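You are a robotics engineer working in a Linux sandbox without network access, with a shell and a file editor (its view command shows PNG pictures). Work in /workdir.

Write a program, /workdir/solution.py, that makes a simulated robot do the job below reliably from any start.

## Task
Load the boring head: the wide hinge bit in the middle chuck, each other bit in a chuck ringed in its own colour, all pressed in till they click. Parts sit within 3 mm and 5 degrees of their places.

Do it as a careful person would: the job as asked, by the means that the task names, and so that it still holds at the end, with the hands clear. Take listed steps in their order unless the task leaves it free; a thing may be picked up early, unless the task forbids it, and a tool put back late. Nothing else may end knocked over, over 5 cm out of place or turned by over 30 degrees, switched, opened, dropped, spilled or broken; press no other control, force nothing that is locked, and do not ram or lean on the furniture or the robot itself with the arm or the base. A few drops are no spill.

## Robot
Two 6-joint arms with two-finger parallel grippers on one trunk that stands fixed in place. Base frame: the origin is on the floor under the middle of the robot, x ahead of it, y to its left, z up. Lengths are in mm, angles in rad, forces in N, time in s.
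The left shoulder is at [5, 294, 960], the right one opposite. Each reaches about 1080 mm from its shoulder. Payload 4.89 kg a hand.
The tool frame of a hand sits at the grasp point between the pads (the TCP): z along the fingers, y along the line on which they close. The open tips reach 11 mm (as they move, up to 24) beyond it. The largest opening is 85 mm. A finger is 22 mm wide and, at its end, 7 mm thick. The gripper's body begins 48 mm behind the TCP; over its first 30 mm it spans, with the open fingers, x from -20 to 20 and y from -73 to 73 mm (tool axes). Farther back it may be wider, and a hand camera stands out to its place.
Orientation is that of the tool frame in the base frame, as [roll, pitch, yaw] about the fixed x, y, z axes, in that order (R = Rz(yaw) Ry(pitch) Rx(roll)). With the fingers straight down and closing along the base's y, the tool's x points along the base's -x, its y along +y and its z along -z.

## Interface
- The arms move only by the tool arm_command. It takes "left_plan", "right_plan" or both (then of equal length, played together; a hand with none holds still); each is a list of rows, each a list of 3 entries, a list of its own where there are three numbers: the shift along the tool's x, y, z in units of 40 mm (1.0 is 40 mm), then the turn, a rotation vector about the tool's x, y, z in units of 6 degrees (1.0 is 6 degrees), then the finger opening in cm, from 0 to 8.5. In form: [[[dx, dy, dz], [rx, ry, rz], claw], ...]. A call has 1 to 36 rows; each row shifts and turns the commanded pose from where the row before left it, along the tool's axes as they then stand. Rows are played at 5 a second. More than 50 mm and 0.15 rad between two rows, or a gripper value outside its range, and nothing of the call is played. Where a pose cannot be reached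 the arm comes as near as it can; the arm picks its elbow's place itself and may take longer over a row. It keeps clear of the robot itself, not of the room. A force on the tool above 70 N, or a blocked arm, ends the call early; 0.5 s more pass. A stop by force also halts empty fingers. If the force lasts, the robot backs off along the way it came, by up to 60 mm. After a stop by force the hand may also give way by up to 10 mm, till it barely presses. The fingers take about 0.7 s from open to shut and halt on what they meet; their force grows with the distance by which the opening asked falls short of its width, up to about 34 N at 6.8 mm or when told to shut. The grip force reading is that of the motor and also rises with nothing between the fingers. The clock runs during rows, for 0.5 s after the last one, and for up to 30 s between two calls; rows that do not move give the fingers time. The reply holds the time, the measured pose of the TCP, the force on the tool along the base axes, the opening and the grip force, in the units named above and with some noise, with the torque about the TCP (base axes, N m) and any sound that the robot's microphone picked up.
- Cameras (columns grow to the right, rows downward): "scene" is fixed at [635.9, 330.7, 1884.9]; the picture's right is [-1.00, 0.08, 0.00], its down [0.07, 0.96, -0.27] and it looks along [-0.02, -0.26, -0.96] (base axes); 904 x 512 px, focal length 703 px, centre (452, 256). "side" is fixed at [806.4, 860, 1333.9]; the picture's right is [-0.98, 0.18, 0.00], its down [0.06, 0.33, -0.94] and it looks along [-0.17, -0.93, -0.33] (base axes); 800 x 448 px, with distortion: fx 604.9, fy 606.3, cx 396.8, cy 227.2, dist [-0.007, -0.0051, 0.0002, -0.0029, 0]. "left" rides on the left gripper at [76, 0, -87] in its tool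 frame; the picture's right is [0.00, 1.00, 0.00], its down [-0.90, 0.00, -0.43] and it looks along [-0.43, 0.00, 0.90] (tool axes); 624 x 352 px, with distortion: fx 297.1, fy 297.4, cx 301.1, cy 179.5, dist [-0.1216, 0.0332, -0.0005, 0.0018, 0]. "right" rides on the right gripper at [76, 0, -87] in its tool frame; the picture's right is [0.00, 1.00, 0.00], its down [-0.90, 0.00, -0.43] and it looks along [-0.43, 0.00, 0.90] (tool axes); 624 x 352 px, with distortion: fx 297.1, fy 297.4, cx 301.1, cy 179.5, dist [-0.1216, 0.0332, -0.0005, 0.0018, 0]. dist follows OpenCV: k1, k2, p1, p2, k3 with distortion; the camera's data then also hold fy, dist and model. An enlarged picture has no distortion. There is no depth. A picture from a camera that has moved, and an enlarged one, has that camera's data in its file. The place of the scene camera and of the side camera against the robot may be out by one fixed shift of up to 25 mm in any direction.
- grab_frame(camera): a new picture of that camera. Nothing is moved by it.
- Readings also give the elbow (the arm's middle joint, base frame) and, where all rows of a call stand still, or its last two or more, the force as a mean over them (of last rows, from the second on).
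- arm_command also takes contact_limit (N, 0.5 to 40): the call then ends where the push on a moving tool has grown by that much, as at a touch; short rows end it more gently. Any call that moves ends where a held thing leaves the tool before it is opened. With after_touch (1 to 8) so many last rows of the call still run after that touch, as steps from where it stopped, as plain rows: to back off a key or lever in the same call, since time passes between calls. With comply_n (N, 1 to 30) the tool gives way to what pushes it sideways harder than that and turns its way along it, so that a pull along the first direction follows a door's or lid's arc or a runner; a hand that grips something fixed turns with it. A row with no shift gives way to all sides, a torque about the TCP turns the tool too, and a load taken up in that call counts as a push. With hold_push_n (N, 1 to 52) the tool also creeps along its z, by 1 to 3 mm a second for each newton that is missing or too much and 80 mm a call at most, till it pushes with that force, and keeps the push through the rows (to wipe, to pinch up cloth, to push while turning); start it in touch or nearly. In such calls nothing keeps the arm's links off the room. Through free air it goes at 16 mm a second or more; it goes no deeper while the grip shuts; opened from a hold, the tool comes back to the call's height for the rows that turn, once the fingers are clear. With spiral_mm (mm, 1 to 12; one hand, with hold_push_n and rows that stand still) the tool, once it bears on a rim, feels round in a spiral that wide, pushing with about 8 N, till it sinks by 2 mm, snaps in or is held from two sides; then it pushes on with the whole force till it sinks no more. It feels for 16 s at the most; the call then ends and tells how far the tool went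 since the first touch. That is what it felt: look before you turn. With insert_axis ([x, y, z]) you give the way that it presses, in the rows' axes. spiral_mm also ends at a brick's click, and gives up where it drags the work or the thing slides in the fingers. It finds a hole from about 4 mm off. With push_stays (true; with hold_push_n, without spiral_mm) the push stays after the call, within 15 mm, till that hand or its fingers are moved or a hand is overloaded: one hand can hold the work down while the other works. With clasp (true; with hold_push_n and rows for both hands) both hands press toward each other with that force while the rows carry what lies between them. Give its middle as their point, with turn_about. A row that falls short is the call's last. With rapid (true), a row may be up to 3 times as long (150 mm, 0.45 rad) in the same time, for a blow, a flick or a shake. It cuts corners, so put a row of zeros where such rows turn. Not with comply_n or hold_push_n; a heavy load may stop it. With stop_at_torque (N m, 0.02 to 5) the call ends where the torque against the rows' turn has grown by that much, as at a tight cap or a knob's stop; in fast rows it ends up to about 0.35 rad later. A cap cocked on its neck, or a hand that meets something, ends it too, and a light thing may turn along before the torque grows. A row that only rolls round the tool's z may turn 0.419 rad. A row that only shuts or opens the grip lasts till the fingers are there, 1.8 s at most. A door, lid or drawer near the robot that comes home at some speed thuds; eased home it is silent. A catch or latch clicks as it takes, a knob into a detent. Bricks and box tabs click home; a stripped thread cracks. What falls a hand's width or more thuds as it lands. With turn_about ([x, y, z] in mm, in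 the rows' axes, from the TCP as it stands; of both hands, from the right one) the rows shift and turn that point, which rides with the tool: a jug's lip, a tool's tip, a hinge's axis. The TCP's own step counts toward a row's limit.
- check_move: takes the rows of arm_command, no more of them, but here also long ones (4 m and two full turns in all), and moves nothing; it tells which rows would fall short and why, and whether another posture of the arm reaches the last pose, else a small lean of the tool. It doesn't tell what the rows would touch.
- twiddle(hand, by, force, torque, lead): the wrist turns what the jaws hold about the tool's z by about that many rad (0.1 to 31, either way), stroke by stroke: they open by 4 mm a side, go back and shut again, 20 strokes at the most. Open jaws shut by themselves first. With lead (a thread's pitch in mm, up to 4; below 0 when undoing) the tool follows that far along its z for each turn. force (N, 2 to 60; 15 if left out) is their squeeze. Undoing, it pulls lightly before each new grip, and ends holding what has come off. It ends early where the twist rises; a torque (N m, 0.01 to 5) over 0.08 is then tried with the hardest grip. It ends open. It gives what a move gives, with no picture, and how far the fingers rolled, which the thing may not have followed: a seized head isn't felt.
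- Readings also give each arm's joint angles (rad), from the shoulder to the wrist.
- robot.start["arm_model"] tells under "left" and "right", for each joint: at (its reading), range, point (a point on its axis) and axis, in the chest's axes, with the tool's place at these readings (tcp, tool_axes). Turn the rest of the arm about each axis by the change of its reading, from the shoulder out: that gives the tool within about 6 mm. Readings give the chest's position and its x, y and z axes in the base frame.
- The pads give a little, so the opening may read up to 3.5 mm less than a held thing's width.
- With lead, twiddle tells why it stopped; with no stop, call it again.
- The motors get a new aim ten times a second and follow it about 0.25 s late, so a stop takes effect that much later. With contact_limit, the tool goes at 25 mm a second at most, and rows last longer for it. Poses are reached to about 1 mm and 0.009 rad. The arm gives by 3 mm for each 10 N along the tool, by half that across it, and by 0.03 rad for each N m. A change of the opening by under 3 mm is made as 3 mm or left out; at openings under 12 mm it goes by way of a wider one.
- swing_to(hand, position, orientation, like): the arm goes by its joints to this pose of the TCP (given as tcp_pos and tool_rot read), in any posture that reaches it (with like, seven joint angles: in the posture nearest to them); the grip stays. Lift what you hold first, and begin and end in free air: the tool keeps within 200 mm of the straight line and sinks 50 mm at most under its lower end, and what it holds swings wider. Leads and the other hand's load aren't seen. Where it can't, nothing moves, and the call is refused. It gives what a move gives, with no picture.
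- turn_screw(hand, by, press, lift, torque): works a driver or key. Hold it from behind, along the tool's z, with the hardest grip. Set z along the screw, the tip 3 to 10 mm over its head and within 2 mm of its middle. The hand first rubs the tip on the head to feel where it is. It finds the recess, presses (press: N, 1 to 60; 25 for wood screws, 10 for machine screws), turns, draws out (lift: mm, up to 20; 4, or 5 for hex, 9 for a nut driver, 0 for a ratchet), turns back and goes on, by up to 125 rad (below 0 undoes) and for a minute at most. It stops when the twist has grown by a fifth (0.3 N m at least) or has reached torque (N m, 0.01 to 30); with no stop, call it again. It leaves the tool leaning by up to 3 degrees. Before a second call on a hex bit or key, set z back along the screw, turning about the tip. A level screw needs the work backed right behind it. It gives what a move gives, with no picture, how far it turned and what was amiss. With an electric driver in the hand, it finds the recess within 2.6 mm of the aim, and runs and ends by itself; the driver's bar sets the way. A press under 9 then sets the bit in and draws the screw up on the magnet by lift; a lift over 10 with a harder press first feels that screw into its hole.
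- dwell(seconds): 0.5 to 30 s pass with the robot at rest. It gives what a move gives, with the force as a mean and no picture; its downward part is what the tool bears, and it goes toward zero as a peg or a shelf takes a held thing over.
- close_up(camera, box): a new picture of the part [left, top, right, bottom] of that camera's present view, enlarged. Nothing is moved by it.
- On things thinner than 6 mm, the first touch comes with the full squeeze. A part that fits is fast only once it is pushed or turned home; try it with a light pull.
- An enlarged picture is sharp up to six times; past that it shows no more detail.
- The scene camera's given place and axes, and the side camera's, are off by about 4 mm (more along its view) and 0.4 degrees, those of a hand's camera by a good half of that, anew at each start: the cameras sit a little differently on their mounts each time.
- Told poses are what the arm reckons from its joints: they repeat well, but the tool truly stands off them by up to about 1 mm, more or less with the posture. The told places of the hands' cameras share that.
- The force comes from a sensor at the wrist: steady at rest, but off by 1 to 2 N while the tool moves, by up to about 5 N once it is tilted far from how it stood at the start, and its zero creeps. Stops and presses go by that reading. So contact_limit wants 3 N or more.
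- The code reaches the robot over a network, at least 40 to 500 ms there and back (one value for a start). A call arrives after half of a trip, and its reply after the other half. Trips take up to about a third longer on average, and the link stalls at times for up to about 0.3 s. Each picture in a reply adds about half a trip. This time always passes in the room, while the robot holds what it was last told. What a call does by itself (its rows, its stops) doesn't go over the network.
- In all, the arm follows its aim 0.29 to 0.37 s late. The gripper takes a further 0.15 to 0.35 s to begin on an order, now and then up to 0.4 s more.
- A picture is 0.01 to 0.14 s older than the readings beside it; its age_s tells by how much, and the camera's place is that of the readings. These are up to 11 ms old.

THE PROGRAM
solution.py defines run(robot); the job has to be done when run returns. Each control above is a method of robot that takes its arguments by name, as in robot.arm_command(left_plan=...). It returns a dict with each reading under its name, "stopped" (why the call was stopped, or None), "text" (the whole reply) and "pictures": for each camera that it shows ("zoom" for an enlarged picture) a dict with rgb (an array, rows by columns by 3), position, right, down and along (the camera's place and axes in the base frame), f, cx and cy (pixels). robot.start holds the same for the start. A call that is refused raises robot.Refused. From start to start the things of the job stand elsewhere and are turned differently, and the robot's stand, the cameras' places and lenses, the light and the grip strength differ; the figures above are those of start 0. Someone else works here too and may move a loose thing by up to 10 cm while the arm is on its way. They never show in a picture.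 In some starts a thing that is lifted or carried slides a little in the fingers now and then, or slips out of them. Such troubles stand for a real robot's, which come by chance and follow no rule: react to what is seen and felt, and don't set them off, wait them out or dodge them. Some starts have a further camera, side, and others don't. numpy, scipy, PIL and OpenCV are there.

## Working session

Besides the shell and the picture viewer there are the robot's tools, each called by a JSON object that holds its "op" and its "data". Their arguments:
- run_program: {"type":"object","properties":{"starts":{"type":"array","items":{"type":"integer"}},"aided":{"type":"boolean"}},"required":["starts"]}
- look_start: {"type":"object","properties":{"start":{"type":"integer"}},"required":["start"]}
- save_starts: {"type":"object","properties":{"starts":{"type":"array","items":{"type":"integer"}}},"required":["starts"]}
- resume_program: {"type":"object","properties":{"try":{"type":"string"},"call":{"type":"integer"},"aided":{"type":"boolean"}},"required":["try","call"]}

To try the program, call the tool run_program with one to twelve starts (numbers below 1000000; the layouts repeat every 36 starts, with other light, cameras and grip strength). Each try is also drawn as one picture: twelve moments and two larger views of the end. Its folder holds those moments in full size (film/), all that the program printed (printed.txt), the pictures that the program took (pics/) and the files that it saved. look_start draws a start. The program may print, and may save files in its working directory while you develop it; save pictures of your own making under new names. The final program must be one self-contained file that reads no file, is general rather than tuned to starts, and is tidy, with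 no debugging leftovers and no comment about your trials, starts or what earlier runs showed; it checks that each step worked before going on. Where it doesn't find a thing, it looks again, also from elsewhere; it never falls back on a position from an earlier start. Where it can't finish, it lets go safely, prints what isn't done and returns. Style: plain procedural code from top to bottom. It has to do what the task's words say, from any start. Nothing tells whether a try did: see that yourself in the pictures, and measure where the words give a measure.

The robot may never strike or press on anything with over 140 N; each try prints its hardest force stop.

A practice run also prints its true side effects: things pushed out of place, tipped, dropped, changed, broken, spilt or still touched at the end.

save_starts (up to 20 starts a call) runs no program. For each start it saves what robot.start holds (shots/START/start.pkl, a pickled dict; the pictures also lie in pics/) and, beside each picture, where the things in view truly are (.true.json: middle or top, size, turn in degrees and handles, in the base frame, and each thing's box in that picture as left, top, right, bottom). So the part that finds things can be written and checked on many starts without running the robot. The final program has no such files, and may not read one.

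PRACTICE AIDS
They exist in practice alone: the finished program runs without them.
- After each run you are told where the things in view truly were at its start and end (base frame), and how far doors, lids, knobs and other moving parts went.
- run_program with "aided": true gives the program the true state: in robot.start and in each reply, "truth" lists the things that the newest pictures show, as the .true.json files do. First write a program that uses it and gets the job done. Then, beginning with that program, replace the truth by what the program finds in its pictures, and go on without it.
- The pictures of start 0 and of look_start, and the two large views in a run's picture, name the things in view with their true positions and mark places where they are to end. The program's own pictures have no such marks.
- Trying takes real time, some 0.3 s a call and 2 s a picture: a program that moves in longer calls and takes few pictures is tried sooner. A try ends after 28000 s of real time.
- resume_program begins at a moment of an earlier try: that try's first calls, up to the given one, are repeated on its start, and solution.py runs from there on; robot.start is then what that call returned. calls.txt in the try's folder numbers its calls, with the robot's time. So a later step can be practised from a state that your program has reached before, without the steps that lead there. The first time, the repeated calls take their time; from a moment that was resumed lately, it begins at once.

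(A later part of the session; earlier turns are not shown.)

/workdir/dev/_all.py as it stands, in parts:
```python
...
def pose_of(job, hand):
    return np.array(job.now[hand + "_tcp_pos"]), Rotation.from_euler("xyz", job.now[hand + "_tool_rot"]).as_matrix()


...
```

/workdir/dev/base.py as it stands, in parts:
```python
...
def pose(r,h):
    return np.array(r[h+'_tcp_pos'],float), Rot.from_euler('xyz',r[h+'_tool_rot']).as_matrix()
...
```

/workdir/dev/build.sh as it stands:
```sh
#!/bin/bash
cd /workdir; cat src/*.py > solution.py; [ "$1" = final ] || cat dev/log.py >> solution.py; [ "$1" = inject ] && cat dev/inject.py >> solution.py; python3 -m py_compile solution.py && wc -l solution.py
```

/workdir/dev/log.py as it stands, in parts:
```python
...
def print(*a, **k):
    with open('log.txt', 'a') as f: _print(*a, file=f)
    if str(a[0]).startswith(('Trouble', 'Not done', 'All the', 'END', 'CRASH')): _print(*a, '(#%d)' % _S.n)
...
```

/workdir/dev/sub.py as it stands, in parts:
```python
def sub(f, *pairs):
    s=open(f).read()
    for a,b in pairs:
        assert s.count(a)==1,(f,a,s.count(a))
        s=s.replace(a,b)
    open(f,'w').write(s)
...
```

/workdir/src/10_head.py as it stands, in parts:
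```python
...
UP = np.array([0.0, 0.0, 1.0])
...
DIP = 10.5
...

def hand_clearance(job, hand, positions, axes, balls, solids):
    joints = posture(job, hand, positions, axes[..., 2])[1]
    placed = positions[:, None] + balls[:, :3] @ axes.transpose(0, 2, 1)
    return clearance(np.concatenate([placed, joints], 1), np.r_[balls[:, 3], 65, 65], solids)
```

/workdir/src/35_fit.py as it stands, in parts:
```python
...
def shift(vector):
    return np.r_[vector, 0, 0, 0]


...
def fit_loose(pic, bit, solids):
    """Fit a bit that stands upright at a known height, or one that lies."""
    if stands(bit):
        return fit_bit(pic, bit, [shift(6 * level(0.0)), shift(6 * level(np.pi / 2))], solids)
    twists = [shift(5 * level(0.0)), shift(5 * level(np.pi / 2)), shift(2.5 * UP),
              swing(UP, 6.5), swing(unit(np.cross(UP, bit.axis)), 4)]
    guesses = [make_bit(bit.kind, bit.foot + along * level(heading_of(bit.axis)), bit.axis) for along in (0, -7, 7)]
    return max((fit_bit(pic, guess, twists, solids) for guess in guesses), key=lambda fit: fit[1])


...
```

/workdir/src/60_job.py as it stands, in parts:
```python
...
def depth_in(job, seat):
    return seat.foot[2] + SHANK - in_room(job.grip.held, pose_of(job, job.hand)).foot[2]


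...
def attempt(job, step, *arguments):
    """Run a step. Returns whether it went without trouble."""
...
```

```bash
cd /workdir && cat src/60_job.py
```

```text
def find_head(job):
    """Find the head roughly with a fixed camera."""
    for camera in [name for name in ("scene", "side", "scene") if name in job.cameras]:
        score, *head = search_head(look(job, camera), np.array([750.0, 0, 0]), 400, BENCH_GUESS)
        if score > 0.7:
            return tuple(head)
    raise RuntimeError("the boring head is not to be seen")


def measure_head(job, hand):
    """Put a hand's camera right by the hand's own fingers, and measure the head with it."""
    use_hand(job, hand)
    job.openings[hand] = WIDEST
    for viewpoint in viewpoints(job, hand, job.head[0], 150):
        travel(job, viewpoint)
        pic, pose = look(job, hand), pose_of(job, hand)
        position, share = fit_fingers(pic, pose, WIDEST)
        if share > 0.6:
            job.offsets[hand] = job.offsets[hand] + pose[1].T @ (pose[0] - position)
            pic = look(job, hand, row_of(*job.head, 2, 200), 45)
            score, *head = search_head(pic, job.head[0], 150, bench_of(job))
            (middle, heading), share = fit_head(pic, head, 5)
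            if score > 0.7 and share > 0.5:
                return middle, level(heading) * np.sign(level(heading) @ (job.head[0] - job.bases["right"])), pic
    raise RuntimeError("the chucks are not to be seen from the %s hand" % hand)


def survey_head(job):
    """Measure the head, read its rings, and put the scene camera right by it."""
    for hand in HANDS[::-1]:
        job.hand = hand
        park(job)
    job.head = find_head(job)
    (seen, _), _ = fit_head(look(job, "scene", row_of(*job.head, 2, 200), 25), job.head, 12)
    middles, ways, pics = zip(*(measure_head(job, hand) for hand in HANDS))
    job.head = np.mean(middles, 0), heading_of(np.mean(ways, 0))
    job.offsets["scene"] = job.offsets["scene"] + job.head[0] - seen
    job.rings = [ring_paint(pics[0], chuck) for chuck in row_of(*job.head, CHUCKS, CHUCK_PITCH)]
    job.rings[CHUCKS // 2] = "hinge"


def bench_of(job):
    return job.head[0][2] - CHUCK_HEIGHT


def supports(job):
    """The heights of the bench, the rack and the head's case."""
    return bench_of(job) + np.array([0, RACK_HEIGHT, CHUCK_HEIGHT - CHUCK_LENGTH])


def cameras_over_bench(job):
    """Bring one camera after another to bear on the bench, and yield it with the square that it is to search."""
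    park(job)
    yield "scene", job.head[0], 380
    for along, across in ((0, 1), (1, 1), (-1, 1), (1, 0), (0, -1), (1, -1), (-1, -1), (2, 1)):
        point = job.head[0] + 130 * along * level(job.head[1]) + 90 * across * level(job.head[1] + np.pi / 2) - 60 * UP
        hand = min(HANDS, key=lambda hand: length(point - job.bases[hand]))
        for viewpoint in viewpoints(job, hand, point, 200)[:1]:
            use_hand(job, hand)
            job.openings[hand] = WIDEST
            travel(job, viewpoint)
            yield hand, point, 200


def survey_rack(job):
    """Find the rack and the bits that stand in it."""
    for camera, middle, half in cameras_over_bench(job):
        score, rack, _ = search_rack(look(job, camera), middle, half, bench_of(job))
        if score > 0.5:
            pic = look(job, camera, row_of(*rack, 2, 300), 45)
            score, rack, kinds = search_rack(pic, rack[0], 170, bench_of(job))
            rack, share = fit_rack(pic, rack, kinds)
            if score > 0.6 and share > 0.35:
                job.rack = rack
                job.loose = [make_bit(kind, slot - SHANK * UP, UP)
                             for kind, slot in zip(kinds, row_of(*rack, SLOTS, SLOT_PITCH)) if kind]
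                return
    raise RuntimeError("the rack is not to be seen")


def misses_near(job, bit):
    return sum(length(bit.foot - place) < 20 for place in job.misses)


def find_stray(job, kind):
    """Find a bit that lies or stands on the bench, the rack or the head. Places that led to nothing count for less."""
    solids, (bench, rack_top, case_top) = known_solids(job), supports(job)
    squares = [grid(job.rack[0], 250, bench), grid(job.rack[0], 170, rack_top), grid(job.head[0], 130, case_top)]
    for camera, middle, half in cameras_over_bench(job):
        pic, guesses, found = look(job, camera), [], []
        for points in [grid(middle, half, bench)] + squares:
            guesses += search_lying(pic, kind, points, solids, 4)
            guesses += [search_standing(pic, kind, points, solids)] if kind != "hinge" else []
        for score, bit in sorted(guesses, key=lambda guess: -guess[0]):
            if rests_on(bit, solids) and score > max([0.3] + [best - 0.7 for best, _ in found]):
                bit, share = fit_loose(look(job, camera, ends_of(bit), 30), bit, solids)
                if share > LEAST_SHARE:
                    found.append((score + share - 0.12 * misses_near(job, bit), bit))
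        worth, bit = max(found, key=lambda entry: entry[0], default=(0, None))
        if worth > 1.2:
            job.loose.append(bit)
            return bit
    job.patience -= 6
    raise RuntimeError("no %s bit is to be seen" % kind)


def bore_seen(job, chuck):
    """Whether the scene camera sees into a chuck's bore."""
    points = grid(row_of(*job.head, CHUCKS, CHUCK_PITCH)[chuck], 20, job.head[0][2])
    return bore_response(look(job, "scene"), points)[length(points - points[20, 20]) < 3].max() > 0.6


def choose_bit(job, chuck):
    """The bit for a chuck: one that has fallen into it, else the nearest in the rack, else one from elsewhere."""
    kind = job.rings[chuck]
    if job.rack is None or kind == "hinge":
        survey_rack(job)
        fallen = make_bit(kind, seat_of(job, kind, chuck).foot + DETENT * UP, UP)
        if not misses_near(job, fallen) and not bore_seen(job, chuck):
            job.loose.append(fallen)
            return fallen
    bits = [bit for bit in job.loose if bit.kind == kind]
    if bits:
        return min(bits, key=lambda bit: length(bit.foot - job.bases["right"]))
    if kind != "hinge":
        # The hinge bit has the same stem: it is found first, so that it is not taken for a dowel bit.
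        attempt(job, find_stray, "hinge")
    return find_stray(job, kind)


def measure_loose(job, bit):
    """See from close by just where a loose bit is."""
    solids, guesses = known_solids(job, bit), [bit]
    pic = look(job, job.hand, ends_of(bit), 25 if stands(bit) else 45)
    if not stands(bit):
        support = min(supports(job), key=lambda height: abs(height + 7 - bit.foot[2]))
        guesses += [search_lying(pic, bit.kind, grid(ends_of(bit).mean(0), 80, support), solids, 1)[0][1]]
    seen, share = max((fit_loose(pic, guess, solids) for guess in guesses), key=lambda fit: fit[1])
    if share < LEAST_SHARE or bit.kind not in ("hinge", bit_paint(pic, seen, solids)):
        job.misses.append(bit.foot)
        raise RuntimeError("the %s bit is not where it was" % bit.kind)
    bit.foot, bit.axis = seen.foot, seen.axis


def measure_grip(job):
    """See how the bit has slid or turned in the fingers. One view tells its distance badly: slight turns are left out."""
    pose = pose_of(job, job.hand)
    bit, closing = in_room(job.grip.held, pose), pose[1][:, 1]
    pic = look(job, job.hand, ends_of(bit), 35)
    pivot = (pose[0] + 16 * pose[1][:, 2] - bit.foot) @ bit.axis
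    across = np.cross(closing, bit.axis)
    slides = [shift(6 * bit.axis), shift(closing), swing(across, 1)]
    slid, slid_share = seen, share = fit_bit(pic, bit, slides, [], pivot)
    for degrees in (0, -12, 12, -24, 24, -36, 36, -48, 48):
        for slide in (0, 10, 20, 30, -10):
            if share < 0.6 or degrees == slide == 0:
                axis = turn(np.radians(degrees) * closing) @ bit.axis
                guess = make_bit(bit.kind, bit.foot + pivot * bit.axis - (pivot + slide) * axis, axis)
                turned, better = fit_bit(pic, guess, slides + [shift(4 * across), swing(closing, 7)], [], pivot + slide)
                marked = length(turned.foot - slid.foot) > 4.5 or length(turned.axis - slid.axis) > np.radians(3)
                if better > max(share, slid_share + (0.12 if marked else 0.2)):
                    seen, share = turned, better
    if share < LEAST_SHARE:
        raise RuntimeError("the %s bit is not to be seen in the fingers" % bit.kind)
    job.grip.held = in_tool(seen, pose)


def seen_in_chuck(job, seat, proud):
    """Whether the hand's camera shows the bit upright in its chuck, about this far from home."""
    bit = make_bit(seat.kind, seat.foot + proud * UP, UP)
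    twists = [shift(2 * level(0.0)), shift(2 * level(np.pi / 2)), shift(4 * UP), swing(level(0.0), 2), swing(level(np.pi / 2), 2)]
    seen, share = fit_bit(look(job, job.hand, ends_of(bit), 25), bit, twists, known_solids(job), SHANK)
    return share > LEAST_SHARE and length((seen.foot - seat.foot)[:2]) < 6 and seen.foot[2] - seat.foot[2] < SHANK - 3


# ---------------------------------------------------------------- handling the bits

def pick(job, bit, plan):
    """Look at a bit from close by, take it with the planned hand and grip, and lift it."""
    use_hand(job, plan.hand)
    job.openings[job.hand] = min(plan.pick.opening + 25, WIDEST)
    position, axes = plan.pick.pose
    back = min((bench_of(job) + 125 - position[2]) / -axes[2, 2], 110)
    travel(job, within_reach(job, job.hand, backed(plan.pick.pose, back)))
    measure_loose(job, bit)
    hold = best_hold(job, job.hand, plan.grip, bit, known_solids(job, bit), lift_for(bit))
    if hold.merit == -np.inf:
        raise RuntimeError("the %s bit cannot be taken as planned" % bit.kind)
    job.openings[job.hand] = hold.opening
    travel(job, backed(hold.pose, 45))
    if glide(job, hold.pose, 6, contact_limit=6) and length(pose_of(job, job.hand)[0] - hold.pose[0]) > 2:
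        raise RuntimeError("the fingers met something on their way to the bit")
    job.grip = SimpleNamespace(held=in_tool(bit, pose_of(job, job.hand)), width=plan.grip.width, origin=bit)
    job.loose = [other for other in job.loose if other is not bit]
    set_fingers(job, 0)
    if abs(finger_gap(job) - job.grip.width) > 3.5:
        let_go(job, hold.opening)
        raise RuntimeError("the fingers did not close on the %s bit" % bit.kind)
    glide(job, raised(pose_of(job, job.hand), lift_for(bit)), 8)
    check_grip(job)


def let_go(job, opening):
    job.grip = None
    set_fingers(job, opening)
    glide(job, backed(pose_of(job, job.hand), 45), 12)


def lay_down(job, targets):
    """Lower the held bit at the best of these places till it is felt to rest. Returns the bit as it is left."""
    start = pose_of(job, job.hand)
    for gap in (0, 10, 25):
        holds = [best_hold(job, job.hand, job.grip, make_bit(target.kind, target.foot + gap * UP, target.axis),
                           known_solids(job), lift_for(target)) for target in targets]
        hold, target = max(zip(holds, targets), key=lambda pair: pair[0].merit, default=(None, None))
        if hold and hold.merit > -np.inf:
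            travel(job, raised(hold.pose, lift_for(target)))
            if not glide(job, raised(hold.pose, -8 - gap), 2, contact_limit=3):
                travel(job, start)
                raise RuntimeError("nothing was felt under the bit")
            let_go(job, hold.opening)
            job.loose.append(target)
            return target
    raise RuntimeError("there is no place to lay the bit down")


def depth_in(job, seat):
    return seat.foot[2] + SHANK - in_room(job.grip.held, pose_of(job, job.hand)).foot[2]


def seating_hold(job, seat):
    hold = best_hold(job, job.hand, job.grip, seat, known_solids(job), SHANK + HOVER)
    if hold.merit == -np.inf:
        raise RuntimeError("the chuck cannot be reached with the bit as it is held")
    return hold


def tap_for_bore(job, seat, hold):
    """From just over the chuck, dip the shank at one spot after another till it goes in. Returns whether it did.

    The first spot is where the last such bit went in from this hand, since the camera's error stays the same.
    """
    ways = level(heading_of(hold.pose[1][:, 1]) + np.array([np.pi / 2, 0]))
    key, last, lift = (job.hand, seat.kind == "hinge"), np.zeros(2), []
    for spot in TAPS + job.aims.get(key, 0):
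        nudge(job, lift + [(spot - last) @ ways, np.zeros(3)] + [-DIP / 3 * UP] * 3, rest=3)
        check_grip(job)
        if depth_in(job, seat) > 3.5:
            job.aims[key] = np.clip(ways @ (pose_of(job, job.hand)[0] - hold.pose[0]), -2.5, 2.5)
            return True
        last, lift = spot, [DIP / 2 * UP] * 2
    return False


def enter_chuck(job, seat):
    """Bring the held bit over its chuck and its shank into the bore, as far as the detent."""
    for _ in range(5):
        travel(job, raised(seating_hold(job, seat).pose, SHANK + HOVER), SLIDE)
        measure_grip(job)
        hold = seating_hold(job, seat)
        if length(pose_of(job, job.hand)[0] - raised(hold.pose, SHANK + HOVER)[0]) > 6:
            travel(job, raised(hold.pose, SHANK + HOVER - 8))
        met = glide(job, raised(hold.pose, SHANK + 3), 4, contact_limit=5)
        check_grip(job)
        zero_force(job)
        job.clicked = False
        if not met and tap_for_bore(job, seat, hold):
            bear_down(job, hold.pose[0][2] + 8, 7)
            if job.clicked or depth_in(job, seat) > 7 and seen_in_chuck(job, seat, SHANK - depth_in(job, seat)):
                return hold
        glide(job, raised(pose_of(job, job.hand), depth_in(job, seat) + HOVER), 8)
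    raise RuntimeError("the bit did not go into its chuck")


def press_dowel(job, hold):
    """Press with the bit in the fingers; if it slides, the pads come to bear on its collar."""
    for firmest in (36, 44, 52):
        bear_down(job, hold.pose[0][2] - 25, firmest)
        if job.clicked:
            break
        set_fingers(job, hold.opening)
        zero_force(job)
        set_fingers(job, 0)
    let_go(job, hold.opening)


def press_hinge(job, seat, hold):
    """Leave the bit standing in the bore and press on its disc, a fingertip on each side of the spur."""
    job.grip = None
    set_fingers(job, hold.opening)
    axes = hold.pose[1]
    home = ends_of(seat)[1] - axes @ (9.5, 0, tip_reach(13) - 1), axes
    glide(job, raised(pose_of(job, job.hand), home[0][2] + 22 - pose_of(job, job.hand)[0][2]), 8)
    set_fingers(job, 13)
    for firmest in (36, 44, 52):
        glide(job, raised(home, 14), 6)
        zero_force(job)
        bear_down(job, home[0][2] - 5, firmest)
        glide(job, raised(home, 20), 8)
        if job.clicked:
            break
    job.openings[job.hand] = 60.0
    glide(job, backed(pose_of(job, job.hand), 30), 12)


def seat_bit(job, chuck):
    """Put the held bit in a chuck, press it till it clicks, let go, and see that it stands there."""
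    seat = seat_of(job, job.grip.held.kind, chuck)
    hold = enter_chuck(job, seat)
    if seat.kind == "hinge":
        press_hinge(job, seat, hold)
    else:
        press_dowel(job, hold)
    if not (seen_in_chuck(job, seat, 0) or job.clicked):
        raise RuntimeError("the %s bit is not in its chuck" % seat.kind)
    job.placed[chuck] = seat
    if job.clicked:
        job.done.add(chuck)


def places_for(job, bit):
    return free_places(look(job, "scene"), bit, job.head, known_solids(job, bit))


def load(job, chuck):
    """Take a bit of the right kind to a chuck. One that lies badly is first laid down where it can be taken well."""
    bit = choose_bit(job, chuck)
    options = loading_options(job, bit, chuck)
    plan = plan_loading(job, bit, options, known_solids(job, bit))
    for _ in range(3):
        if plan and (stands(bit) or plan.merit > -11):
            break
        park(job)
        shifting = plan_shifting(job, bit, options, places_for(job, bit))
        if shifting is None or plan and plan.merit > shifting.merit + 2:
            break
        pick(job, bit, shifting)
        bit = lay_down(job, [shifting.target])
        plan = plan_loading(job, bit, options, known_solids(job, bit))
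    if plan is None:
        job.misses.append(bit.foot)
        job.patience -= 3
        raise RuntimeError("there is no way to take the %s bit" % bit.kind)
    pick(job, bit, plan)
    seat_bit(job, chuck)


def put_back(job):
    """Return the held bit to where it was taken; if it is held too badly for that, lay it on bare bench."""
    glide(job, raised(pose_of(job, job.hand), 25), 8)
    origin = job.grip.origin
    returnable = best_hold(job, job.hand, job.grip, origin, known_solids(job), lift_for(origin)).merit > -np.inf
    lay_down(job, [origin] if returnable else places_for(job, origin))


def free_hand(job):
    """After trouble: set down what the hand holds, draw the hand clear, and forget where the loose things were."""
    if job.grip is None:
        glide(job, backed(pose_of(job, job.hand), 45), 12)
    elif not attempt(job, put_back) and job.grip:
        pose = pose_of(job, job.hand)
        glide(job, raised(pose, bench_of(job) - pose[0][2]), 4, contact_limit=3)
        let_go(job, min(job.grip.width + 8, WIDEST))
    attempt(job, park)
    job.rack, job.loose = None, []


def start_job(robot):
    start = robot.start
    job = SimpleNamespace(robot=robot, now=start, hand="left", grip=None, clicked=False, idle_force=np.zeros(3),
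                          head=None, rings=[], rack=None, loose=[], misses=[], placed={}, done=set(), aims={}, patience=0,
                          cameras=dict(start["pictures"]), homes={}, bases={}, openings={})
    job.offsets = {camera: np.zeros(3) for camera in job.cameras}
    for hand in HANDS:
        position, axes = pose_of(job, hand)
        job.cameras[hand] = moved_camera(job.cameras[hand], -axes.T @ position, axes.T)
        job.bases[hand] = np.add(start["chest position"], start["arm_model"][hand]["point"][0])
        job.homes[hand] = job.bases[hand] * (1, 1.07, 1) + (340, 0, 300), np.diag([-1.0, 1.0, -1.0])
        job.openings[hand] = WIDEST
    return job


def attempt(job, step, *arguments):
    """Run a step. Returns whether it went without trouble."""
    try:
        step(job, *arguments)
        return True
    except (RuntimeError, job.robot.Refused) as trouble:
        print("Trouble:", trouble)
        return False


def run(robot):
    job = start_job(robot)
    if any(attempt(job, survey_head) for _ in range(2)):
        # From the far end, so that the hand never leans over a loaded bit, and the wide bit last.
        for chuck in (6, 5, 4, 2, 1, 0, 3):
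            job.patience = 14
            while job.patience > 0 and not job.grip and not attempt(job, load, chuck):
                job.patience -= 1
                attempt(job, free_hand)
    attempt(job, park)
    missing = sorted(set(range(CHUCKS)) - job.done)
    print("Not done: no bit has clicked into chucks %s." % missing if missing else "All the bits have clicked in.")
```

```bash
cd /workdir && sed -n 115,200p runs/030_start295/log.txt | cut -c1-200; cat dev/t34.py; cat dev/sub.py; sed -n 1,40p dev/t8.py
```

```text
   #104 t189 l rows 1 at [ 754.9   43.5 1041.3] az-19/t30 err [-0.2  0.   2.7] F [-0.3  1.   7.4] w 7.4/33  
   #105 t191 l rows 1 at [ 754.7   43.8 1040. ] az-19/t30 err [-0.1  0.2  2.2] F [-0.3  1.4 11.6] w 7.4/33  
   #106 t192 l rows 1 at [ 755.1   43.8 1035.1] az-19/t30 err [ 0.5 -0.2 -1.4] F [-1.   1.3 10.1] w 7.4/33  heard: snap
   #107 t193 l rows 1 at [ 755.2   43.9 1035.1] az-19/t30 err [-0.1  0.  -3.5] F [ 0.1 -1.4  3.8] w 7.4/32  
   #108 t195 l rows 0 at [ 755.3   43.8 1035.1] az-19/t30 err  F [0.1 0.7 0.7] w 22.2/0  
   #109 t197 l rows 4 at [ 734.1   51.8 1072.6] az-19/t30 err [ 0.1  0.6 -1.4] F [ 0.1  0.6 -0.1] w 22.2/0  
   fit #110 red share 0.71 foot [762.6  41.3 967.4] moved [-0.2 -0.1  0.1] turned 0.3 head -114 slope 89.7 
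LOAD 1 call 110 real 353
PLAN left w8 axis [-0.5  0.  -0.9] pick az-55/t30 -3.1 total -6.3 
   #111 t201 l rows 14 at [ 826.9  279.8 1025.3] az-55/t30 err [0.4 0.2 0.1] F [-0.1  0.8  0. ] w 47.6/0  
   fit #112 black share 0.73 foot [844.6 250.8 910.2] moved [-1.6 -0.8  0. ] turned 0.0 head 0 slope 90.0 
   #113 t204 l rows 6 at [ 827.1  274.6 1017.4] az-55/t30 err [-0.4 -0.5  0.1] F [0.2 0.9 0.5] w 22.2/0  
   #114 t207 l rows 8 at [841.5 256.6 978.6] az-54/t30 err [ 1.1 -0.   0.2] F [-0.6  0.5  0.9] w 22.2/0 contact_limit 
   #115 t209 l rows 0 at [841.4 256.6 978.6] az-54/t30 err  F [-0.7  0.2  0.7] w 7.4/33  
   #116 t211 l rows 7 at [ 841.2  256.4 1031.7] az-54/t30 err [-0.2 -0.2  0.1] F [ 0.   0.4 -0.4] w 7.4/33  
   #117 t216 l rows 24 at [ 733.4   16.1 1089.8] az34/t30 err [-0.8  0.2  1.2] F [-0.4 -0.5 -0.3] w 7.4/32  
   fit #118 black share 0.71 foot [ 737.8   20.7 1022. ] moved [-1.2  1.9  0.6] turned 0.7 head -34 slope 89.2 
   fit #118 black share 0.73 foot [ 737.9   20.8 1021.8] moved [-1.2  2.   0.4] turned 0.9 head -6 slope 88.9 
   #119 t219 l rows 8 at [ 735.7   15.1 1057.9] az36/t30 err [ 0.6  0.6 -0.2] F [-0.7  0.1 -0.9] w 7.4/33 contact_limit 
   #120 t220 l rows 0 at [ 735.7   15.1 1058. ] az36/t30 err  F [-0.8  0.2 -0.9] w 7.4/33  
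   #121 t223 l rows 5 at [ 735.3   13.9 1055.4] az36/t30 err [-0.5 -0.6  7.9] F [-3.1  1.4 14.3] w 7.4/33  
   #122 t225 l rows 7 at [ 736.1   14.6 1055.5] az35/t30 err [-0.4 -0.2  0.1] F [-1.3  1.  13.9] w 7.4/33  
   #123 t228 l rows 7 at [ 734.8   12.5 1055.2] az35/t30 err [ 1.  -0.4 -0.3] F [-0.6  0.6 14.3] w 7.4/32  
   #124 t230 l rows 7 at [ 736.8   12.6 1055.5] az35/t30 err [-0.5 -0.2  0.3] F [-0.7  0.8 14.8] w 7.4/32  
   #125 t233 l rows 7 at [ 735.2   14.6 1055.3] az35/t30 err [-0.1 -0.  -0.2] F [-1.5  0.8 14. ] w 7.4/32  
   #126 t236 l rows 7 at [ 736.2   11.9 1055.3] az36/t30 err [0.7 0.2 0. ] F [-3.1  1.7 14.2] w 7.4/32  
   #127 t238 l rows 7 at [ 733.9   13.7 1055.3] az35/t30 err [-0.8 -0.2  0. ] F [-1.4  0.9 13.6] w 7.4/33  
   #128 t241 l rows 7 at [ 737.8   14.6 1055.3] az35/t31 err [ 0.2 -0.2  0. ] F [-1.5  0.5 14.3] w 7.4/33  
   #129 t244 l rows 7 at [ 733.5   11.1 1055.3] az35/t30 err [ 0.4 -0.1  0. ] F [-1.1  0.7 14.5] w 7.4/33  
   #130 t246 l rows 7 at [ 739.3   13.  1055.3] az35/t31 err [ 1.  -0.1  0. ] F [-0.7  1.1 14.1] w 7.4/33  
   #131 t249 l rows 7 at [ 737.3   14.8 1055.4] az35/t31 err [-0.5 -0.2  0.1] F [-1.4  0.3 14.5] w 7.4/33  
   #132 t251 l rows 7 at [ 735.6    9.5 1055.3] az35/t30 err [ 0.3 -0.7 -0.1] F [-0.6  0.3 14.4] w 7.4/32  
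   #133 t254 l rows 7 at [ 733.9   11.5 1055.4] az35/t30 err [-0.2 -0.   0.1] F [-1.   0.3 14.3] w 7.4/32  
   #134 t257 l rows 7 at [ 738.2    9.7 1055.2] az35/t30 err [ 0.3 -0.1 -0.2] F [-1.8  1.  13.6] w 7.4/32  
   #135 t259 l rows 7 at [ 735.1   14.1 1055.3] az35/t30 err [-0.1  0.4  0.1] F [-1.   0.9 13.4] w 7.4/32  
   #136 t262 l rows 7 at [ 740.3   12.8 1055.4] az35/t30 err [ 0.1 -0.4  0.1] F [-1.6  0.9 13.4] w 7.4/33  
   #137 t264 l rows 7 at [ 739.5   14.1 1055.2] az36/t31 err [ 0.7 -0.7 -0.2] F [-1.1  1.  14. ] w 7.4/33  
   #138 t267 l rows 7 at [ 735.3    7.6 1055.1] az35/t30 err [ 0.2 -0.2 -0.1] F [-1.8  1.  14. ] w 7.4/33  
   #139 t270 l rows 7 at [ 733.2    9.7 1055.3] az35/t30 err [-0.6  0.1  0.2] F [-0.6  0.2 14.6] w 7.4/33  
   #140 t272 l rows 7 at [ 739.5    9.7 1055.1] az35/t30 err [-0.   0.  -0.2] F [-1.9  1.4 13. ] w 7.4/33  
   #141 t275 l rows 7 at [ 737.2   13.6 1055.2] az35/t31 err [ 0.7 -0.1  0.1] F [-1.1  1.2 14. ] w 7.4/34  
   #142 t278 l rows 7 at [ 738.1    7.  1055.1] az35/t30 err [ 0.3 -0.9 -0.1] F [-1.2  0.9 13.7] w 7.4/33  
   #143 t280 l rows 7 at [ 734.9   11.3 1055.3] az35/t30 err [-0.2  0.3  0.2] F [-1.1  0.9 14.6] w 7.4/33  
   #144 t283 l rows 7 at [ 741.5   12.5 1055.1] az35/t31 err [ 0.4 -0.2 -0.2] F [-1.2  1.4 13.5] w 7.4/32  
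   #145 t286 l rows 7 at [ 734.7    7.7 1055.2] az35/t31 err [0.2 0.3 0.1] F [-0.9  0.5 14.1] w 7.4/33  
   #146 t288 l rows 7 at [ 741.4    9.  1055. ] az35/t31 err [-0.6 -1.  -0.2] F [-1.7  1.3 14. ] w 7.4/33  
   #147 t291 l rows 7 at [ 739.2   13.2 1055. ] az35/t31 err [0.8 0.2 0. ] F [-1.5  1.2 14.6] w 7.4/33  
   #148 t293 l rows 7 at [ 737.2    5.4 1055.2] az35/t31 err [-0.3 -0.3  0.2] F [-1.6  0.8 13.4] w 7.4/33  
   #149 t296 l rows 7 at [ 734.5   10.  1055.1] az35/t31 err [ 0.3  0.6 -0.1] F [-1.2  1.1 14.4] w 7.4/32  
   #150 t299 l rows 7 at [ 743.    10.9 1055.1] az35/t31 err [-0.2 -0.8  0. ] F [-2.2  1.  13.6] w 7.4/32  
   #151 t301 l rows 7 at [ 742.1   13.2 1055.1] az35/t31 err [0.6 0.3 0. ] F [-1.8  0.8 13.5] w 7.4/33  
   #152 t304 l rows 7 at [ 735.6    5.  1055.1] az36/t30 err [ 0.2 -0.2  0. ] F [-2.3  0.7 13.2] w 7.4/33  
   #153 t306 l rows 7 at [ 734.1    6.3 1054.9] az36/t30 err [-0.  -0.7 -0.2] F [-1.7  1.  13.5] w 7.4/33  
   #154 t309 l rows 7 at [ 743.6   12.1 1055.1] az35/t30 err [-0.   0.4  0.2] F [-1.9  1.3 14. ] w 7.4/33  
   #155 t312 l rows 7 at [ 734.3    4.7 1055. ] az36/t30 err [ 0.1 -0.5 -0.1] F [-2.   0.9 13.3] w 7.4/32  
   #156 t314 l rows 5 at [ 734.7    4.5 1079.8] az36/t30 err [ 0.4 -0.2 -8.2] F [-0.4  0.2 -0.5] w 7.4/33  
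   #157 t315 l rows 6 at [ 735.7   14.3 1088.3] az36/t30 err [ 0.6 -0.2  0.2] F [-0.9  0.1 -0.7] w 7.4/33  
   fit #158 black share 0.65 foot [ 740.9   18.5 1020.3] moved [ 0.1 -0.1 -0.2] turned 0.2 head 146 slope 89.7 
   fit #158 black share 0.70 foot [ 740.2   18.  1020.1] moved [-0.6 -0.6 -0.3] turned 1.8 head 40 slope 88.3 
   #159 t318 l rows 8 at [ 735.2   14.7 1058.5] az35/t30 err [0.1 0.2 0.2] F [-0.7  0.3 -0.2] w 7.4/33 contact_limit 
   #160 t319 l rows 0 at [ 735.1   14.7 1058.6] az35/t30 err  F [-0.8  0.4  0.1] w 7.4/33  
   #161 t322 l rows 5 at [ 734.6   14.6 1054.9] az35/t30 err [-0.6  0.5  6.8] F [-1.3  1.7 12.1] w 7.4/33  
   #162 t324 l rows 7 at [ 736.    15.5 1049.3] az36/t30 err [ 0.2  0.1 -5.6] F [-0.4  3.3  2.9] w 7.4/33  
   #163 t326 l rows 1 at [ 736.    16.  1047.5] az35/t30 err [-0.1 -0.4  1.7] F [-1.  2.  6.] w 7.4/32  
   #164 t327 l rows 1 at [ 736.    16.  1042.1] az35/t30 err [ 0.1 -0.5 -1.9] F [-0.7  1.2  3. ] w 7.4/33  
   #165 t328 l rows 1 at [ 736.    16.  1042.1] az35/t30 err [0.1 0.9 0.2] F [-0.6  1.1  3.4] w 7.4/32  
   fit #166 black share 0.70 foot [739.8  19.  974.8] moved [-0.3  0.1  0.7] turned 0.9 head 41 slope 89.1 
   #167 t330 l rows 1 at [ 735.9   15.9 1040.9] az35/t30 err [-0.2 -0.3  2.3] F [-0.6  1.   8. ] w 7.4/33  
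   #168 t331 l rows 1 at [ 735.6   15.8 1039.9] az35/t30 err [-0.4 -0.3  2.5] F [-0.6  1.8 12.4] w 7.4/32  
   #169 t332 l rows 1 at [ 735.7   15.7 1039.1] az35/t30 err [ 0.  -0.5  2.7] F [-0.9  1.7 15.9] w 7.4/33  
   #170 t334 l rows 1 at [ 735.6   16.  1035.1] az35/t30 err [-0.1 -0.1 -0.5] F [-1.2  0.8 15.5] w 7.4/33  heard: snap
   #171 t335 l rows 2 at [ 735.8   15.9 1035.2] az35/t30 err [ 0.7  1.1 -6.9] F [0.1 1.4 3.2] w 7.4/34  
   #172 t337 l rows 0 at [ 735.8   15.4 1033.5] az35/t30 err  F [-0.9  0.4  0.1] w 22.2/0  
   #173 t339 l rows 4 at [ 717.8    2.5 1072.5] az35/t30 err [0.4 0.1 0.1] F [-0.1  0.4  0. ] w 22.2/0  
   fit #174 black share 0.70 foot [739.8  19.6 968. ] moved [-0.3  0.7  0.8] turned 0.3 head -18 slope 89.7 
LOAD 0 call 174 real 593
PLAN left w8 axis [-0.5  0.  -0.9] pick az-5/t30 -2.8 total -6.0 
   #175 t343 l rows 16 at [ 780.   220.9 1025.2] az-5/t30 err [-0.2 -0.4 -0. ] F [-0.6  1.1  0.7] w 47.6/0  
   fit #176 red share 0.68 foot [813.5 218.5 910.2] moved [-0.8  0.2  0. ] turned 0.0 head 0 slope 90.0 
   #177 t346 l rows 6 at [ 783.3  220.9 1017.2] az-5/t30 err [-0.6 -0.2 -0.1] F [-0.3  0.8  0.5] w 22.2/0  
   #178 t349 l rows 8 at [807.1 218.7 978.2] az-5/t30 err [ 0.7 -0.4 -0.2] F [-0.4  0.8  0.1] w 22.2/0 contact_limit 
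   #179 t351 l rows 0 at [807.3 218.7 978.4] az-5/t30 err  F [-0.2  0.7  0.4] w 8.2/33  
   #180 t353 l rows 7 at [ 807.5  218.6 1031.4] az-5/t30 err [ 0.2 -0.1  0. ] F [-0.7  0.3 -0.6] w 8.2/32  
   #181 t357 l rows 17 at [ 710.8   -7.  1086.6] az35/t30 err [-1.5  0.7 -1.6] F [-0.6  0.7  0. ] w 8.2/32  
   fit #182 red share 0.76 foot [ 716.    -2.5 1019. ] moved [-0.3  0.4  0.3] turned 0.3 head -112 slope 89.6 
   fit #182 red share 0.76 foot [ 715.8   -2.7 1019. ] moved [-0.5  0.3  0.4] turned 0.3 head -92 slope 89.8 
__name__='x'; exec(open('/workdir/dev/t8.py').read())
LEE=[0.]
_hc=hand_clearance
def hand_clearance(*a): return _hc(*a)+LEE[0]
kind=sys.argv[1]
def one(i):
    rng=np.random.default_rng(i); s=int(rng.integers(36)); job=world(s)
    n=6 if kind=='hinge' else int(rng.integers(5,6)); order=[(0,6),(1,5),(2,4),(3,2),(5,1),(4,0)]
    B=job.loose; job.loose=[]
    for k,c in order[:n]: job.placed[c]=seat_of(job,B[k].kind,c)
    solids=known_solids(job); chuck=3 if kind=='hinge' else 0
    while True:
        al,ac,h=rng.uniform(-170,220),rng.uniform(0,150),rng.uniform(-np.pi,np.pi)
        b=lying_bit(kind,job.head[0]+al*level(job.head[1])+ac*level(job.head[1]+np.pi/2),h,900.)
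        P=[(a,r) for a0,a1,r in RODS[kind] for a in np.linspace(a0+2,a1-2,4)]
        pts=np.array([b.foot+a*b.axis+r*k*level(h+np.pi/2) for a,r in P for k in (-1,0,1)])
        if clearance(pts,0,solids[1:])>0: break
    job.loose=[b]; O=loading_options(job,b,chuck); res=''
    for lee in (0,1.5,3):
        LEE[0]=lee
        p=plan_loading(job,b,O,solids)
        q=p or any(best_hold(job,hd,g,b,solids,25).merit>-np.inf for hd in HANDS for g in shifting_grips(b))
        if q: res='%.1f'%lee; break
    LEE[0]=0
    return i,s,al,ac,np.degrees(h-job.head[1])%360,(job.rack[0]-job.head[0])@level(job.head[1]+np.pi/2),res or 'none',clearance(pts,0,solids[1:])
from multiprocessing import Pool
sys.modules['__main__'].one=one; one.__module__='__main__'
with Pool(2) as p: R=p.map(one,range(int(sys.argv[2])))
import collections; print(collections.Counter(r[6] for r in R))
for r in R:
    if r[6]!='0.0': print('%d s%d al %.0f ac %.0f h %.0f rack %.0f -> %s gap %.0f'%r)
def sub(f, *pairs):
    s=open(f).read()
    for a,b in pairs:
        assert s.count(a)==1,(f,a,s.count(a))
        s=s.replace(a,b)
    open(f,'w').write(s)
def between(f,a,b,new):
    s=open(f).read(); i=s.index(a); j=s.index(b,i) if b else len(s)
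    open(f,'w').write(s[:i]+new+s[j:])
exec(open('/workdir/dev/lib.py').read())
C=L('dev/coarse.pkl'); Hn=L('dev/hinge.pkl')
def world(s):
    h,r,off=C[s]; off=np.r_[off[:2],0]
    def far(a): return a if np.cos(a-np.pi/4)>0 else a+np.pi
    job=SimpleNamespace(bases={'left':np.array([60,420,960.]),'right':np.array([60,-420,960.])},head=(h[1]+off,far(h[2])),rack=(r[1]+off,far(r[2])),hand='right',placed={})
    job.loose=[make_bit(k,x-20*UP,UP) for k,x in zip('red black red red red black'.split(),row_of(*job.rack,7,46))]
    job.loose.append(make_bit('hinge',*Hn[s])); return job
def desc(R): return '%.0f/%.0f'%(np.degrees(heading_of(R[:,2])),np.degrees(np.arccos(-R[2,2])))
if __name__=='__main__':
  for s in range(36):
    job=world(s); t=time.time(); out=[]
    for b,c in zip(job.loose,[6,5,4,2,0,1,3]):
        pass
    for i,c in [(0,6),(1,5),(2,4),(3,2),(5,1),(4,0),(6,3)]:
        b=job.loose[i]; O=loading_options(job,b,c); p=plan_loading(job,b,O,known_solids(job,b))
        if p: out.append('%s%d %s %.1f'%(p.hand[0],p.grip.slant,desc(p.pick.pose[1]),p.merit)); job.hand=p.hand
        else: out.append('NONE')
        if c==3: out.append('h %.0f '%np.degrees(heading_of(b.axis))+str([(o[0][0],o[1].slant) for o in O]).replace("'","").replace(', ','').replace('(','').replace(')',' '))
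        st=seat_of(job,b.kind,c); b.foot,b.axis=st.foot,st.axis
    print(s,' | '.join(out),'t %.1f'%(time.time()-t),flush=True)
```

```bash
cd /workdir && cat > dev/t35.py <<'EOF'
import re,glob,numpy as np,collections,sys
cnt=collections.Counter(); 
for f in sorted(glob.glob('runs/0[2-4]*_start*/log.txt')):
    if int(f[5:8])<int(sys.argv[1]): continue
    L=[l for l in open(f) if l.strip().startswith('#')]
    i=0
    while i<len(L):
        if ' rows 5 at' in L[i] and i>0 and ' rows 0 at' in L[i-1] and 'contact_limit' in L[i-2] and re.search(r'w [\d.]+/(3\d|2\d)',L[i]) and 'contact_limit' not in L[i] and float(re.search(r'at \[\s*\S+\s+\S+\s+([\d.]+)',L[i]).group(1))>1035:
            j=i+1; E=[]
            while j<len(L) and ' rows 7 at' in L[j]:
                E.append([float(x) for x in re.search(r'err \[([^\]]*)\]',L[j]).group(1).split()]); j+=1
            cnt[j-i]+=1
            if j-i>6: print(f[5:18],L[i].split()[0],re.search(r'az\S+',L[i]).group(0),re.search(r'w \S+',L[i]).group(0),'taps',j-i,'drift',np.round(np.sum(E[:-1],0),1))
            i=j
        else: i+=1
print(sorted(cnt.items()))
EOF
python3 dev/t35.py 20; sed -n 1,200p dev/log.py
```

```text
020_start23/l #249 az39/t51 w 34.7/24 taps 9 drift [0.1 0.  0. ]
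020_start32/l #61 az36/t30 w 7.5/22 taps 35 drift [ 3.3 -5.3 -0.4]
020_start32/l #101 az31/t30 w 7.5/22 taps 31 drift [-3.3 -0.7 -0.1]
021_start33/l #164 az10/t77 w 7.2/29 taps 9 drift [ 0.2 -0.9 -0.1]
021_start41/l #272 az34/t41 w 33.5/30 taps 9 drift [-0.4  0.1 -0.2]
021_start42/l #72 az35/t30 w 7.6/34 taps 11 drift [ 0.5 -0.5 -0.3]
022_start46/l #167 az20/t66 w 8.0/34 taps 9 drift [0.3 0.5 0.1]
022_start47/l #225 az20/t68 w 7.6/26 taps 35 drift [-0.2 -0.6 -0.8]
022_start47/l #265 az20/t68 w 7.6/27 taps 35 drift [-0.8 -0.6 -0.5]
022_start47/l #305 az20/t72 w 7.2/27 taps 35 drift [ 4.8  1.6 -2.7]
022_start58/l #179 az15/t76 w 7.6/26 taps 9 drift [-0.3 -0.1 -0.1]
023_start108/ #50 az-29/t30 w 7.7/33 taps 8 drift [ 0.1  0.1 -0. ]
023_start108/ #105 az-19/t30 w 7.7/33 taps 9 drift [-0.1  0.1  0.2]
030_start116/ #26 az24/t30 w 7.7/27 taps 8 drift [-1.3 -1.   0. ]
030_start295/ #121 az36/t30 w 7.4/33 taps 35 drift [ 3.9 -5.1 -0.3]
[(1, 212), (2, 33), (3, 18), (4, 6), (5, 16), (6, 3), (8, 2), (9, 6), (11, 1), (31, 1), (35, 5)]


# ======== practice logging (not part of the final program)
import time as _time, pickle as _pickle, traceback as _tb
np.set_printoptions(suppress=True, precision=1, linewidth=220)
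_S = SimpleNamespace(job=None, truth=[], n=0, t0=_time.time())
_print = print
def print(*a, **k):
    with open('log.txt', 'a') as f: _print(*a, file=f)
    if str(a[0]).startswith(('Trouble', 'Not done', 'All the', 'END', 'CRASH')): _print(*a, '(#%d)' % _S.n)
def _desc(R): return 'az%.0f/t%.0f' % (np.degrees(heading_of(R[:, 2])), np.degrees(np.arccos(np.clip(-R[2, 2], -1, 1))))
def _wrap(name, after=None, before=None):
    f = globals()[name]
    def g(*a, **k):
        if before: before(*a, **k)
        r = f(*a, **k)
        if after: after(r, *a, **k)
        return r
    globals()[name] = g
class _Robot:
    def __init__(s, r): s.r = r; s.start = r.start; s.Refused = r.Refused
    def __getattr__(s, n):
        f = getattr(s.r, n)
        def g(**k):
            r = f(**k); _S.n += 1
            if r.get('truth'): _S.truth = r['truth']
            return r
        return g
def _near(c):
    T = [t for t in _S.truth if 'bit' in t['name'] and 'block' not in t['name']]
    if not T: return ''
    t = min(T, key=lambda t: length(c - t['centre']))
    return 'TRUTH %s err %s tilt %s' % (t['name'][:5], c - t['centre'], t['tilt'])
def _dump(job):
    d = {k: v for k, v in job.__dict__.items() if k not in ('robot', 'now', 'cameras')}
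    d['cameras'] = {c: dict(p, rgb=p['rgb'].shape) for c, p in job.cameras.items()}
    _pickle.dump(d, open('j%03d.pkl' % _S.n, 'wb'))
def _load(robot, run, n):
    import glob
    d = _pickle.load(open(glob.glob('/workdir/runs/%s/j%03d.pkl' % (run, n))[0], 'rb')); _S.n = n
    d['cameras'] = {c: dict(p, rgb=np.zeros(p['rgb'], 'u1')) for c, p in d['cameras'].items()}
    return SimpleNamespace(robot=_Robot(robot), now=robot.start, **d)
def _play(r, job, poses, rest=1, **o):
    _dump(job)
    h = job.hand; p, R = pose_of(job, h); n = job.now
    extra = ' | '.join(l for l in n['text'].split('\n') if not l.startswith(('chest', 'left_', 'right_', 'time_s', 'left joints', 'right joints')))
    print('   #%d t%.0f %s rows %d at %s %s err %s F %s w %.1f/%.0f %s %s' % (_S.n, n['time_s'], h[0], len(poses), p, _desc(R), (p - poses[-1][0]) if poses else '', np.array(n[h + '_force']), n[h + '_gripper_width'], n[h + '_finger_force'], ','.join(o), extra.replace('; the commanded pose is now the measured one', '').replace('; the commanded pose now lies on the row\'s line, as far along as the tool got', '')), flush=True)
def _look(r, job, camera, *a, **k):
    r['n'] = _S.n; _dump(job)
    _pickle.dump(dict(r, rgb=cv2.imencode('.png', r['rgb'])[1], truth=_S.truth, pose=pose_of(job, job.hand), hand=job.hand, gap=finger_gap(job)), open('p%03d.pkl' % _S.n, 'wb'))
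def _save(pic, pts, tag, old=None):
    im = pic['rgb'].copy()
    for P, col in ((old, (0, 120, 255)), (pts, (0, 255, 0))):
        if P is not None:
            for u in project(pic, P):
                if np.abs(u).max() < 5000: cv2.circle(im, np.round(u * 16).astype(int).tolist(), 10, col, -1, cv2.LINE_AA, 4)
    cv2.putText(im, '%d %s' % (pic['n'], tag), (3, 14), 0, .5, (255, 0, 255), 1, cv2.LINE_AA)
    cv2.imwrite('f%03d.jpg' % pic['n'], im[..., ::-1])
def _fit_bit(r, pic, bit, twists, solids, *k):
    b, sh = r; pics = [pic]; e = pics[0]['position']
    _pickle.dump((bit, twists, solids, k, b, sh), open('b%03d.pkl' % pics[0]['n'], 'wb'))
    print('   fit #%d %s share %.2f foot %s moved %s turned %.1f head %.0f slope %.1f %s' % (pics[0]['n'], b.kind, sh, b.foot, b.foot - bit.foot, np.degrees(np.arccos(min(1, b.axis @ bit.axis))), np.degrees(heading_of(b.axis)), np.degrees(np.arcsin(np.clip(b.axis[2],-1,1))), _near(b.foot + 39.3 * b.axis)))
    if _S.__dict__.get('best', (0, 0))[0] == pic['n'] and _S.best[1] > sh: return
    _S.best = pic['n'], sh
    _save(pics[0], bit_outline(b.kind, b.foot, b.axis, e)[0], '%s %.2f' % (b.kind, sh), bit_outline(b.kind, bit.foot, bit.axis, e)[0][::4])
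def _fit_head(r, pic, *a):
    pics = [pic]
    print('   head #%d' % pics[0]['n'], r[0][0], '%.2f share %.2f' % (np.degrees(r[0][1]), r[1]))
    _save(pics[0], circles(row_of(*r[0], 7, 32), BORE)[0], 'head %.2f' % r[1])
def _plan(r, job, bit, *a):
    if r and bit.__dict__.get('kind') and (len(a) and not _S.__dict__.get('quiet')):
        print('PLAN %s w%.0f axis %s pick %s %.1f total %.1f' % (r.hand, r.grip.width, r.grip.held.axis, _desc(r.pick.pose[1]), r.pick.merit, r.merit), 'to %s h%.0f' % (r.target.foot, np.degrees(heading_of(r.target.axis))) if hasattr(r, 'target') else '')
def _quiet(*a): _S.quiet = True
def _loud(r, *a): _S.quiet = False; _plan(r, *a)
_wrap('play', _play); _wrap('look', _look); _wrap('fit_bit', _fit_bit); _wrap('fit_head', _fit_head)
_wrap('plan_loading', _plan); _wrap('plan_shifting', _loud, _quiet)
_wrap('fit_fingers', lambda r, pic, pose, w: print('   fingers #%d' % pic['n'], pose[1].T @ (pose[0] - r[0]), '%.2f' % r[1]))
_wrap('survey_head', lambda r, job: print('HEAD', job.head, job.rings, job.offsets))
_wrap('survey_rack', lambda r, job: print('RACK', job.rack, [(b.kind, b.foot) for b in job.loose]))
_wrap('fit_rack', lambda r, pic, rack, filled: (print('   rack #%d' % pic['n'], r[0][0], '%.2f share %.2f' % (np.degrees(r[0][1]), r[1]), ''.join('x' if f else 'o' for f in filled), [t['centre'] for t in _S.truth if 'block' in t['name']]), _save(pic, circles(row_of(*r[0], 7, 46), BORE)[0], 'rack %.2f' % r[1])))
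_wrap('load', before=lambda job, c: print('LOAD', c, 'call', _S.n, 'real %.0f' % (_time.time() - _S.t0)))
_wrap('search_lying', lambda r, *a: print('   lying', [(round(s, 2), b.foot) for s, b in r]))
_run = run
def run(robot):
    try: _run(_Robot(robot))
    except Exception: print('CRASH', _tb.format_exc())
    print('END calls', _S.n, 'real %.0f' % (_time.time() - _S.t0))
```

```bash
cd /workdir && cp -r src dev/src_v30 && python3 - <<'EOF'
import sys; sys.path.insert(0,'dev')
from sub import *
sub('src/10_head.py',
("""def hand_clearance(job, hand, positions, axes, balls, solids):
    joints""","""def hand_clearance(job, hand, positions, axes, balls, solids):
    \"\"\"For each pose: the least gap between the solids and the hand or wrist, plus the leeway granted to a bit in a tight spot.\"\"\"
    joints"""),
("np.r_[balls[:, 3], 65, 65], solids)","np.r_[balls[:, 3], 65, 65], solids) + job.leeway"))
sub('src/35_fit.py',
("shift(2.5 * UP),\n","shift((2.5 if bit.kind == \"hinge\" else 1.5) * UP),\n"))
sub('src/60_job.py',
("""        if depth_in(job, seat) > 3.5:
            job.aims[key] = np.clip(ways @ (pose_of(job, job.hand)[0] - hold.pose[0]), -2.5, 2.5)
            return True
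        last, lift = spot, [DIP / 2 * UP] * 2
""","""        reached = ways @ (pose_of(job, job.hand)[0] - hold.pose[0])
        if depth_in(job, seat) > 3.5:
            job.aims[key] = np.clip(reached, -2.5, 2.5)
            return True
        last, lift = spot + (reached - spot) / 4, [DIP / 2 * UP] * 2
"""),
("done=set(), aims={}, patience=0,\n                          cameras","done=set(), aims={},\n                          patience=0, leeway=0, cameras"),
("""            job.patience = 14
""","""            job.patience, job.leeway = 14, 0
"""),
("""                job.patience -= 1
                attempt(job, free_hand)
""","""                attempt(job, free_hand)
                job.patience, job.leeway = job.patience - 1, min(job.leeway + 1.5, 3)
"""))
sub('dev/t8.py',("placed={})","placed={},leeway=0)"))
EOF
grep -n "leeway" src/*.py; cat dev/inject.py; grep -n "Trouble" runs/030*/log.txt runs/023*/log.txt
```

```text
src/10_head.py:204:    """For each pose: the least gap between the solids and the hand or wrist, plus the leeway granted to a bit in a tight spot."""
src/10_head.py:207:    return clearance(np.concatenate([placed, joints], 1), np.r_[balls[:, 3], 65, 65], solids) + job.leeway
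src/60_job.py:375:                          patience=0, leeway=0, cameras=dict(start["pictures"]), homes={}, bases={}, openings={})
src/60_job.py:401:            job.patience, job.leeway = 14, 0
src/60_job.py:404:                job.patience, job.leeway = job.patience - 1, min(job.leeway + 1.5, 3)


# ---- injected drops
import os as _os
_no = int(_os.getcwd().split('start')[-1]) if 'start' in _os.getcwd() else 0
_rng = np.random.default_rng(_no)
_S.mode = _no % 4; _S.drops = {int(_rng.choice([4, 5]))} if _S.mode != 0 else {6}; _S.carries = 0
_travel = travel
def _drop(job):
    job.openings[job.hand] = job.grip.width + 8; play(job, [], rest=5); set_fingers(job, 0)
    check_grip(job)
def travel(job, goal, slide=0.0):
    if slide and length(pose_of(job, job.hand)[0] - goal[0]) > 40:
        _S.carries += 1
        if _S.carries - 1 in _S.drops and _S.mode in (0, 3):
            balls = np.vstack([hand_balls(finger_gap(job)), held_balls(job.grip.held, slide)])
            path = route(job, job.hand, pose_of(job, job.hand), goal, balls, known_solids(job))
            k = int(_rng.integers(4, 9))
            play(job, path[:k], rest=1)
            print('Trouble INJECTED at row %d of %d' % (k, len(path)), job.grip.held.kind, in_room(job.grip.held, pose_of(job, job.hand)).foot)
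            _drop(job)
    return _travel(job, goal, slide)
_tap = tap_for_bore
def tap_for_bore(job, seat, hold):
    if _S.carries - 1 in _S.drops and _S.mode in (1, 2):
        _S.drops = set()
        if _S.mode == 2: job.grip.origin = make_bit(seat.kind, job.grip.origin.foot, -UP + 0.001)
        raise RuntimeError('INJECTED put back %d' % _S.mode)
    return _tap(job, seat, hold)
runs/030_start113/log.txt:24:Trouble: the bit is not in the fingers
runs/030_start113/log.txt:190:Trouble: the red bit cannot be taken as planned
runs/030_start113/log.txt:213:Trouble: there is no way to take the red bit
runs/030_start113/log.txt:244:Trouble: there is no way to take the red bit
runs/030_start113/log.txt:284:Trouble: there is no way to take the red bit
runs/030_start269/log.txt:239:Trouble: the hinge bit cannot be taken as planned
runs/023_start103/log.txt:195:Trouble: the bit is not in the fingers
runs/023_start108/log.txt:262:Trouble: the bit is not in the fingers
runs/023_start108/log.txt:317:Trouble: the fingers did not close on the hinge bit
runs/023_start109/log.txt:247:Trouble: no hinge bit is to be seen
runs/023_start109/log.txt:312:Trouble: no hinge bit is to be seen
```

```bash
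cd /workdir && dev/build.sh
```

```text
1444 solution.py
```

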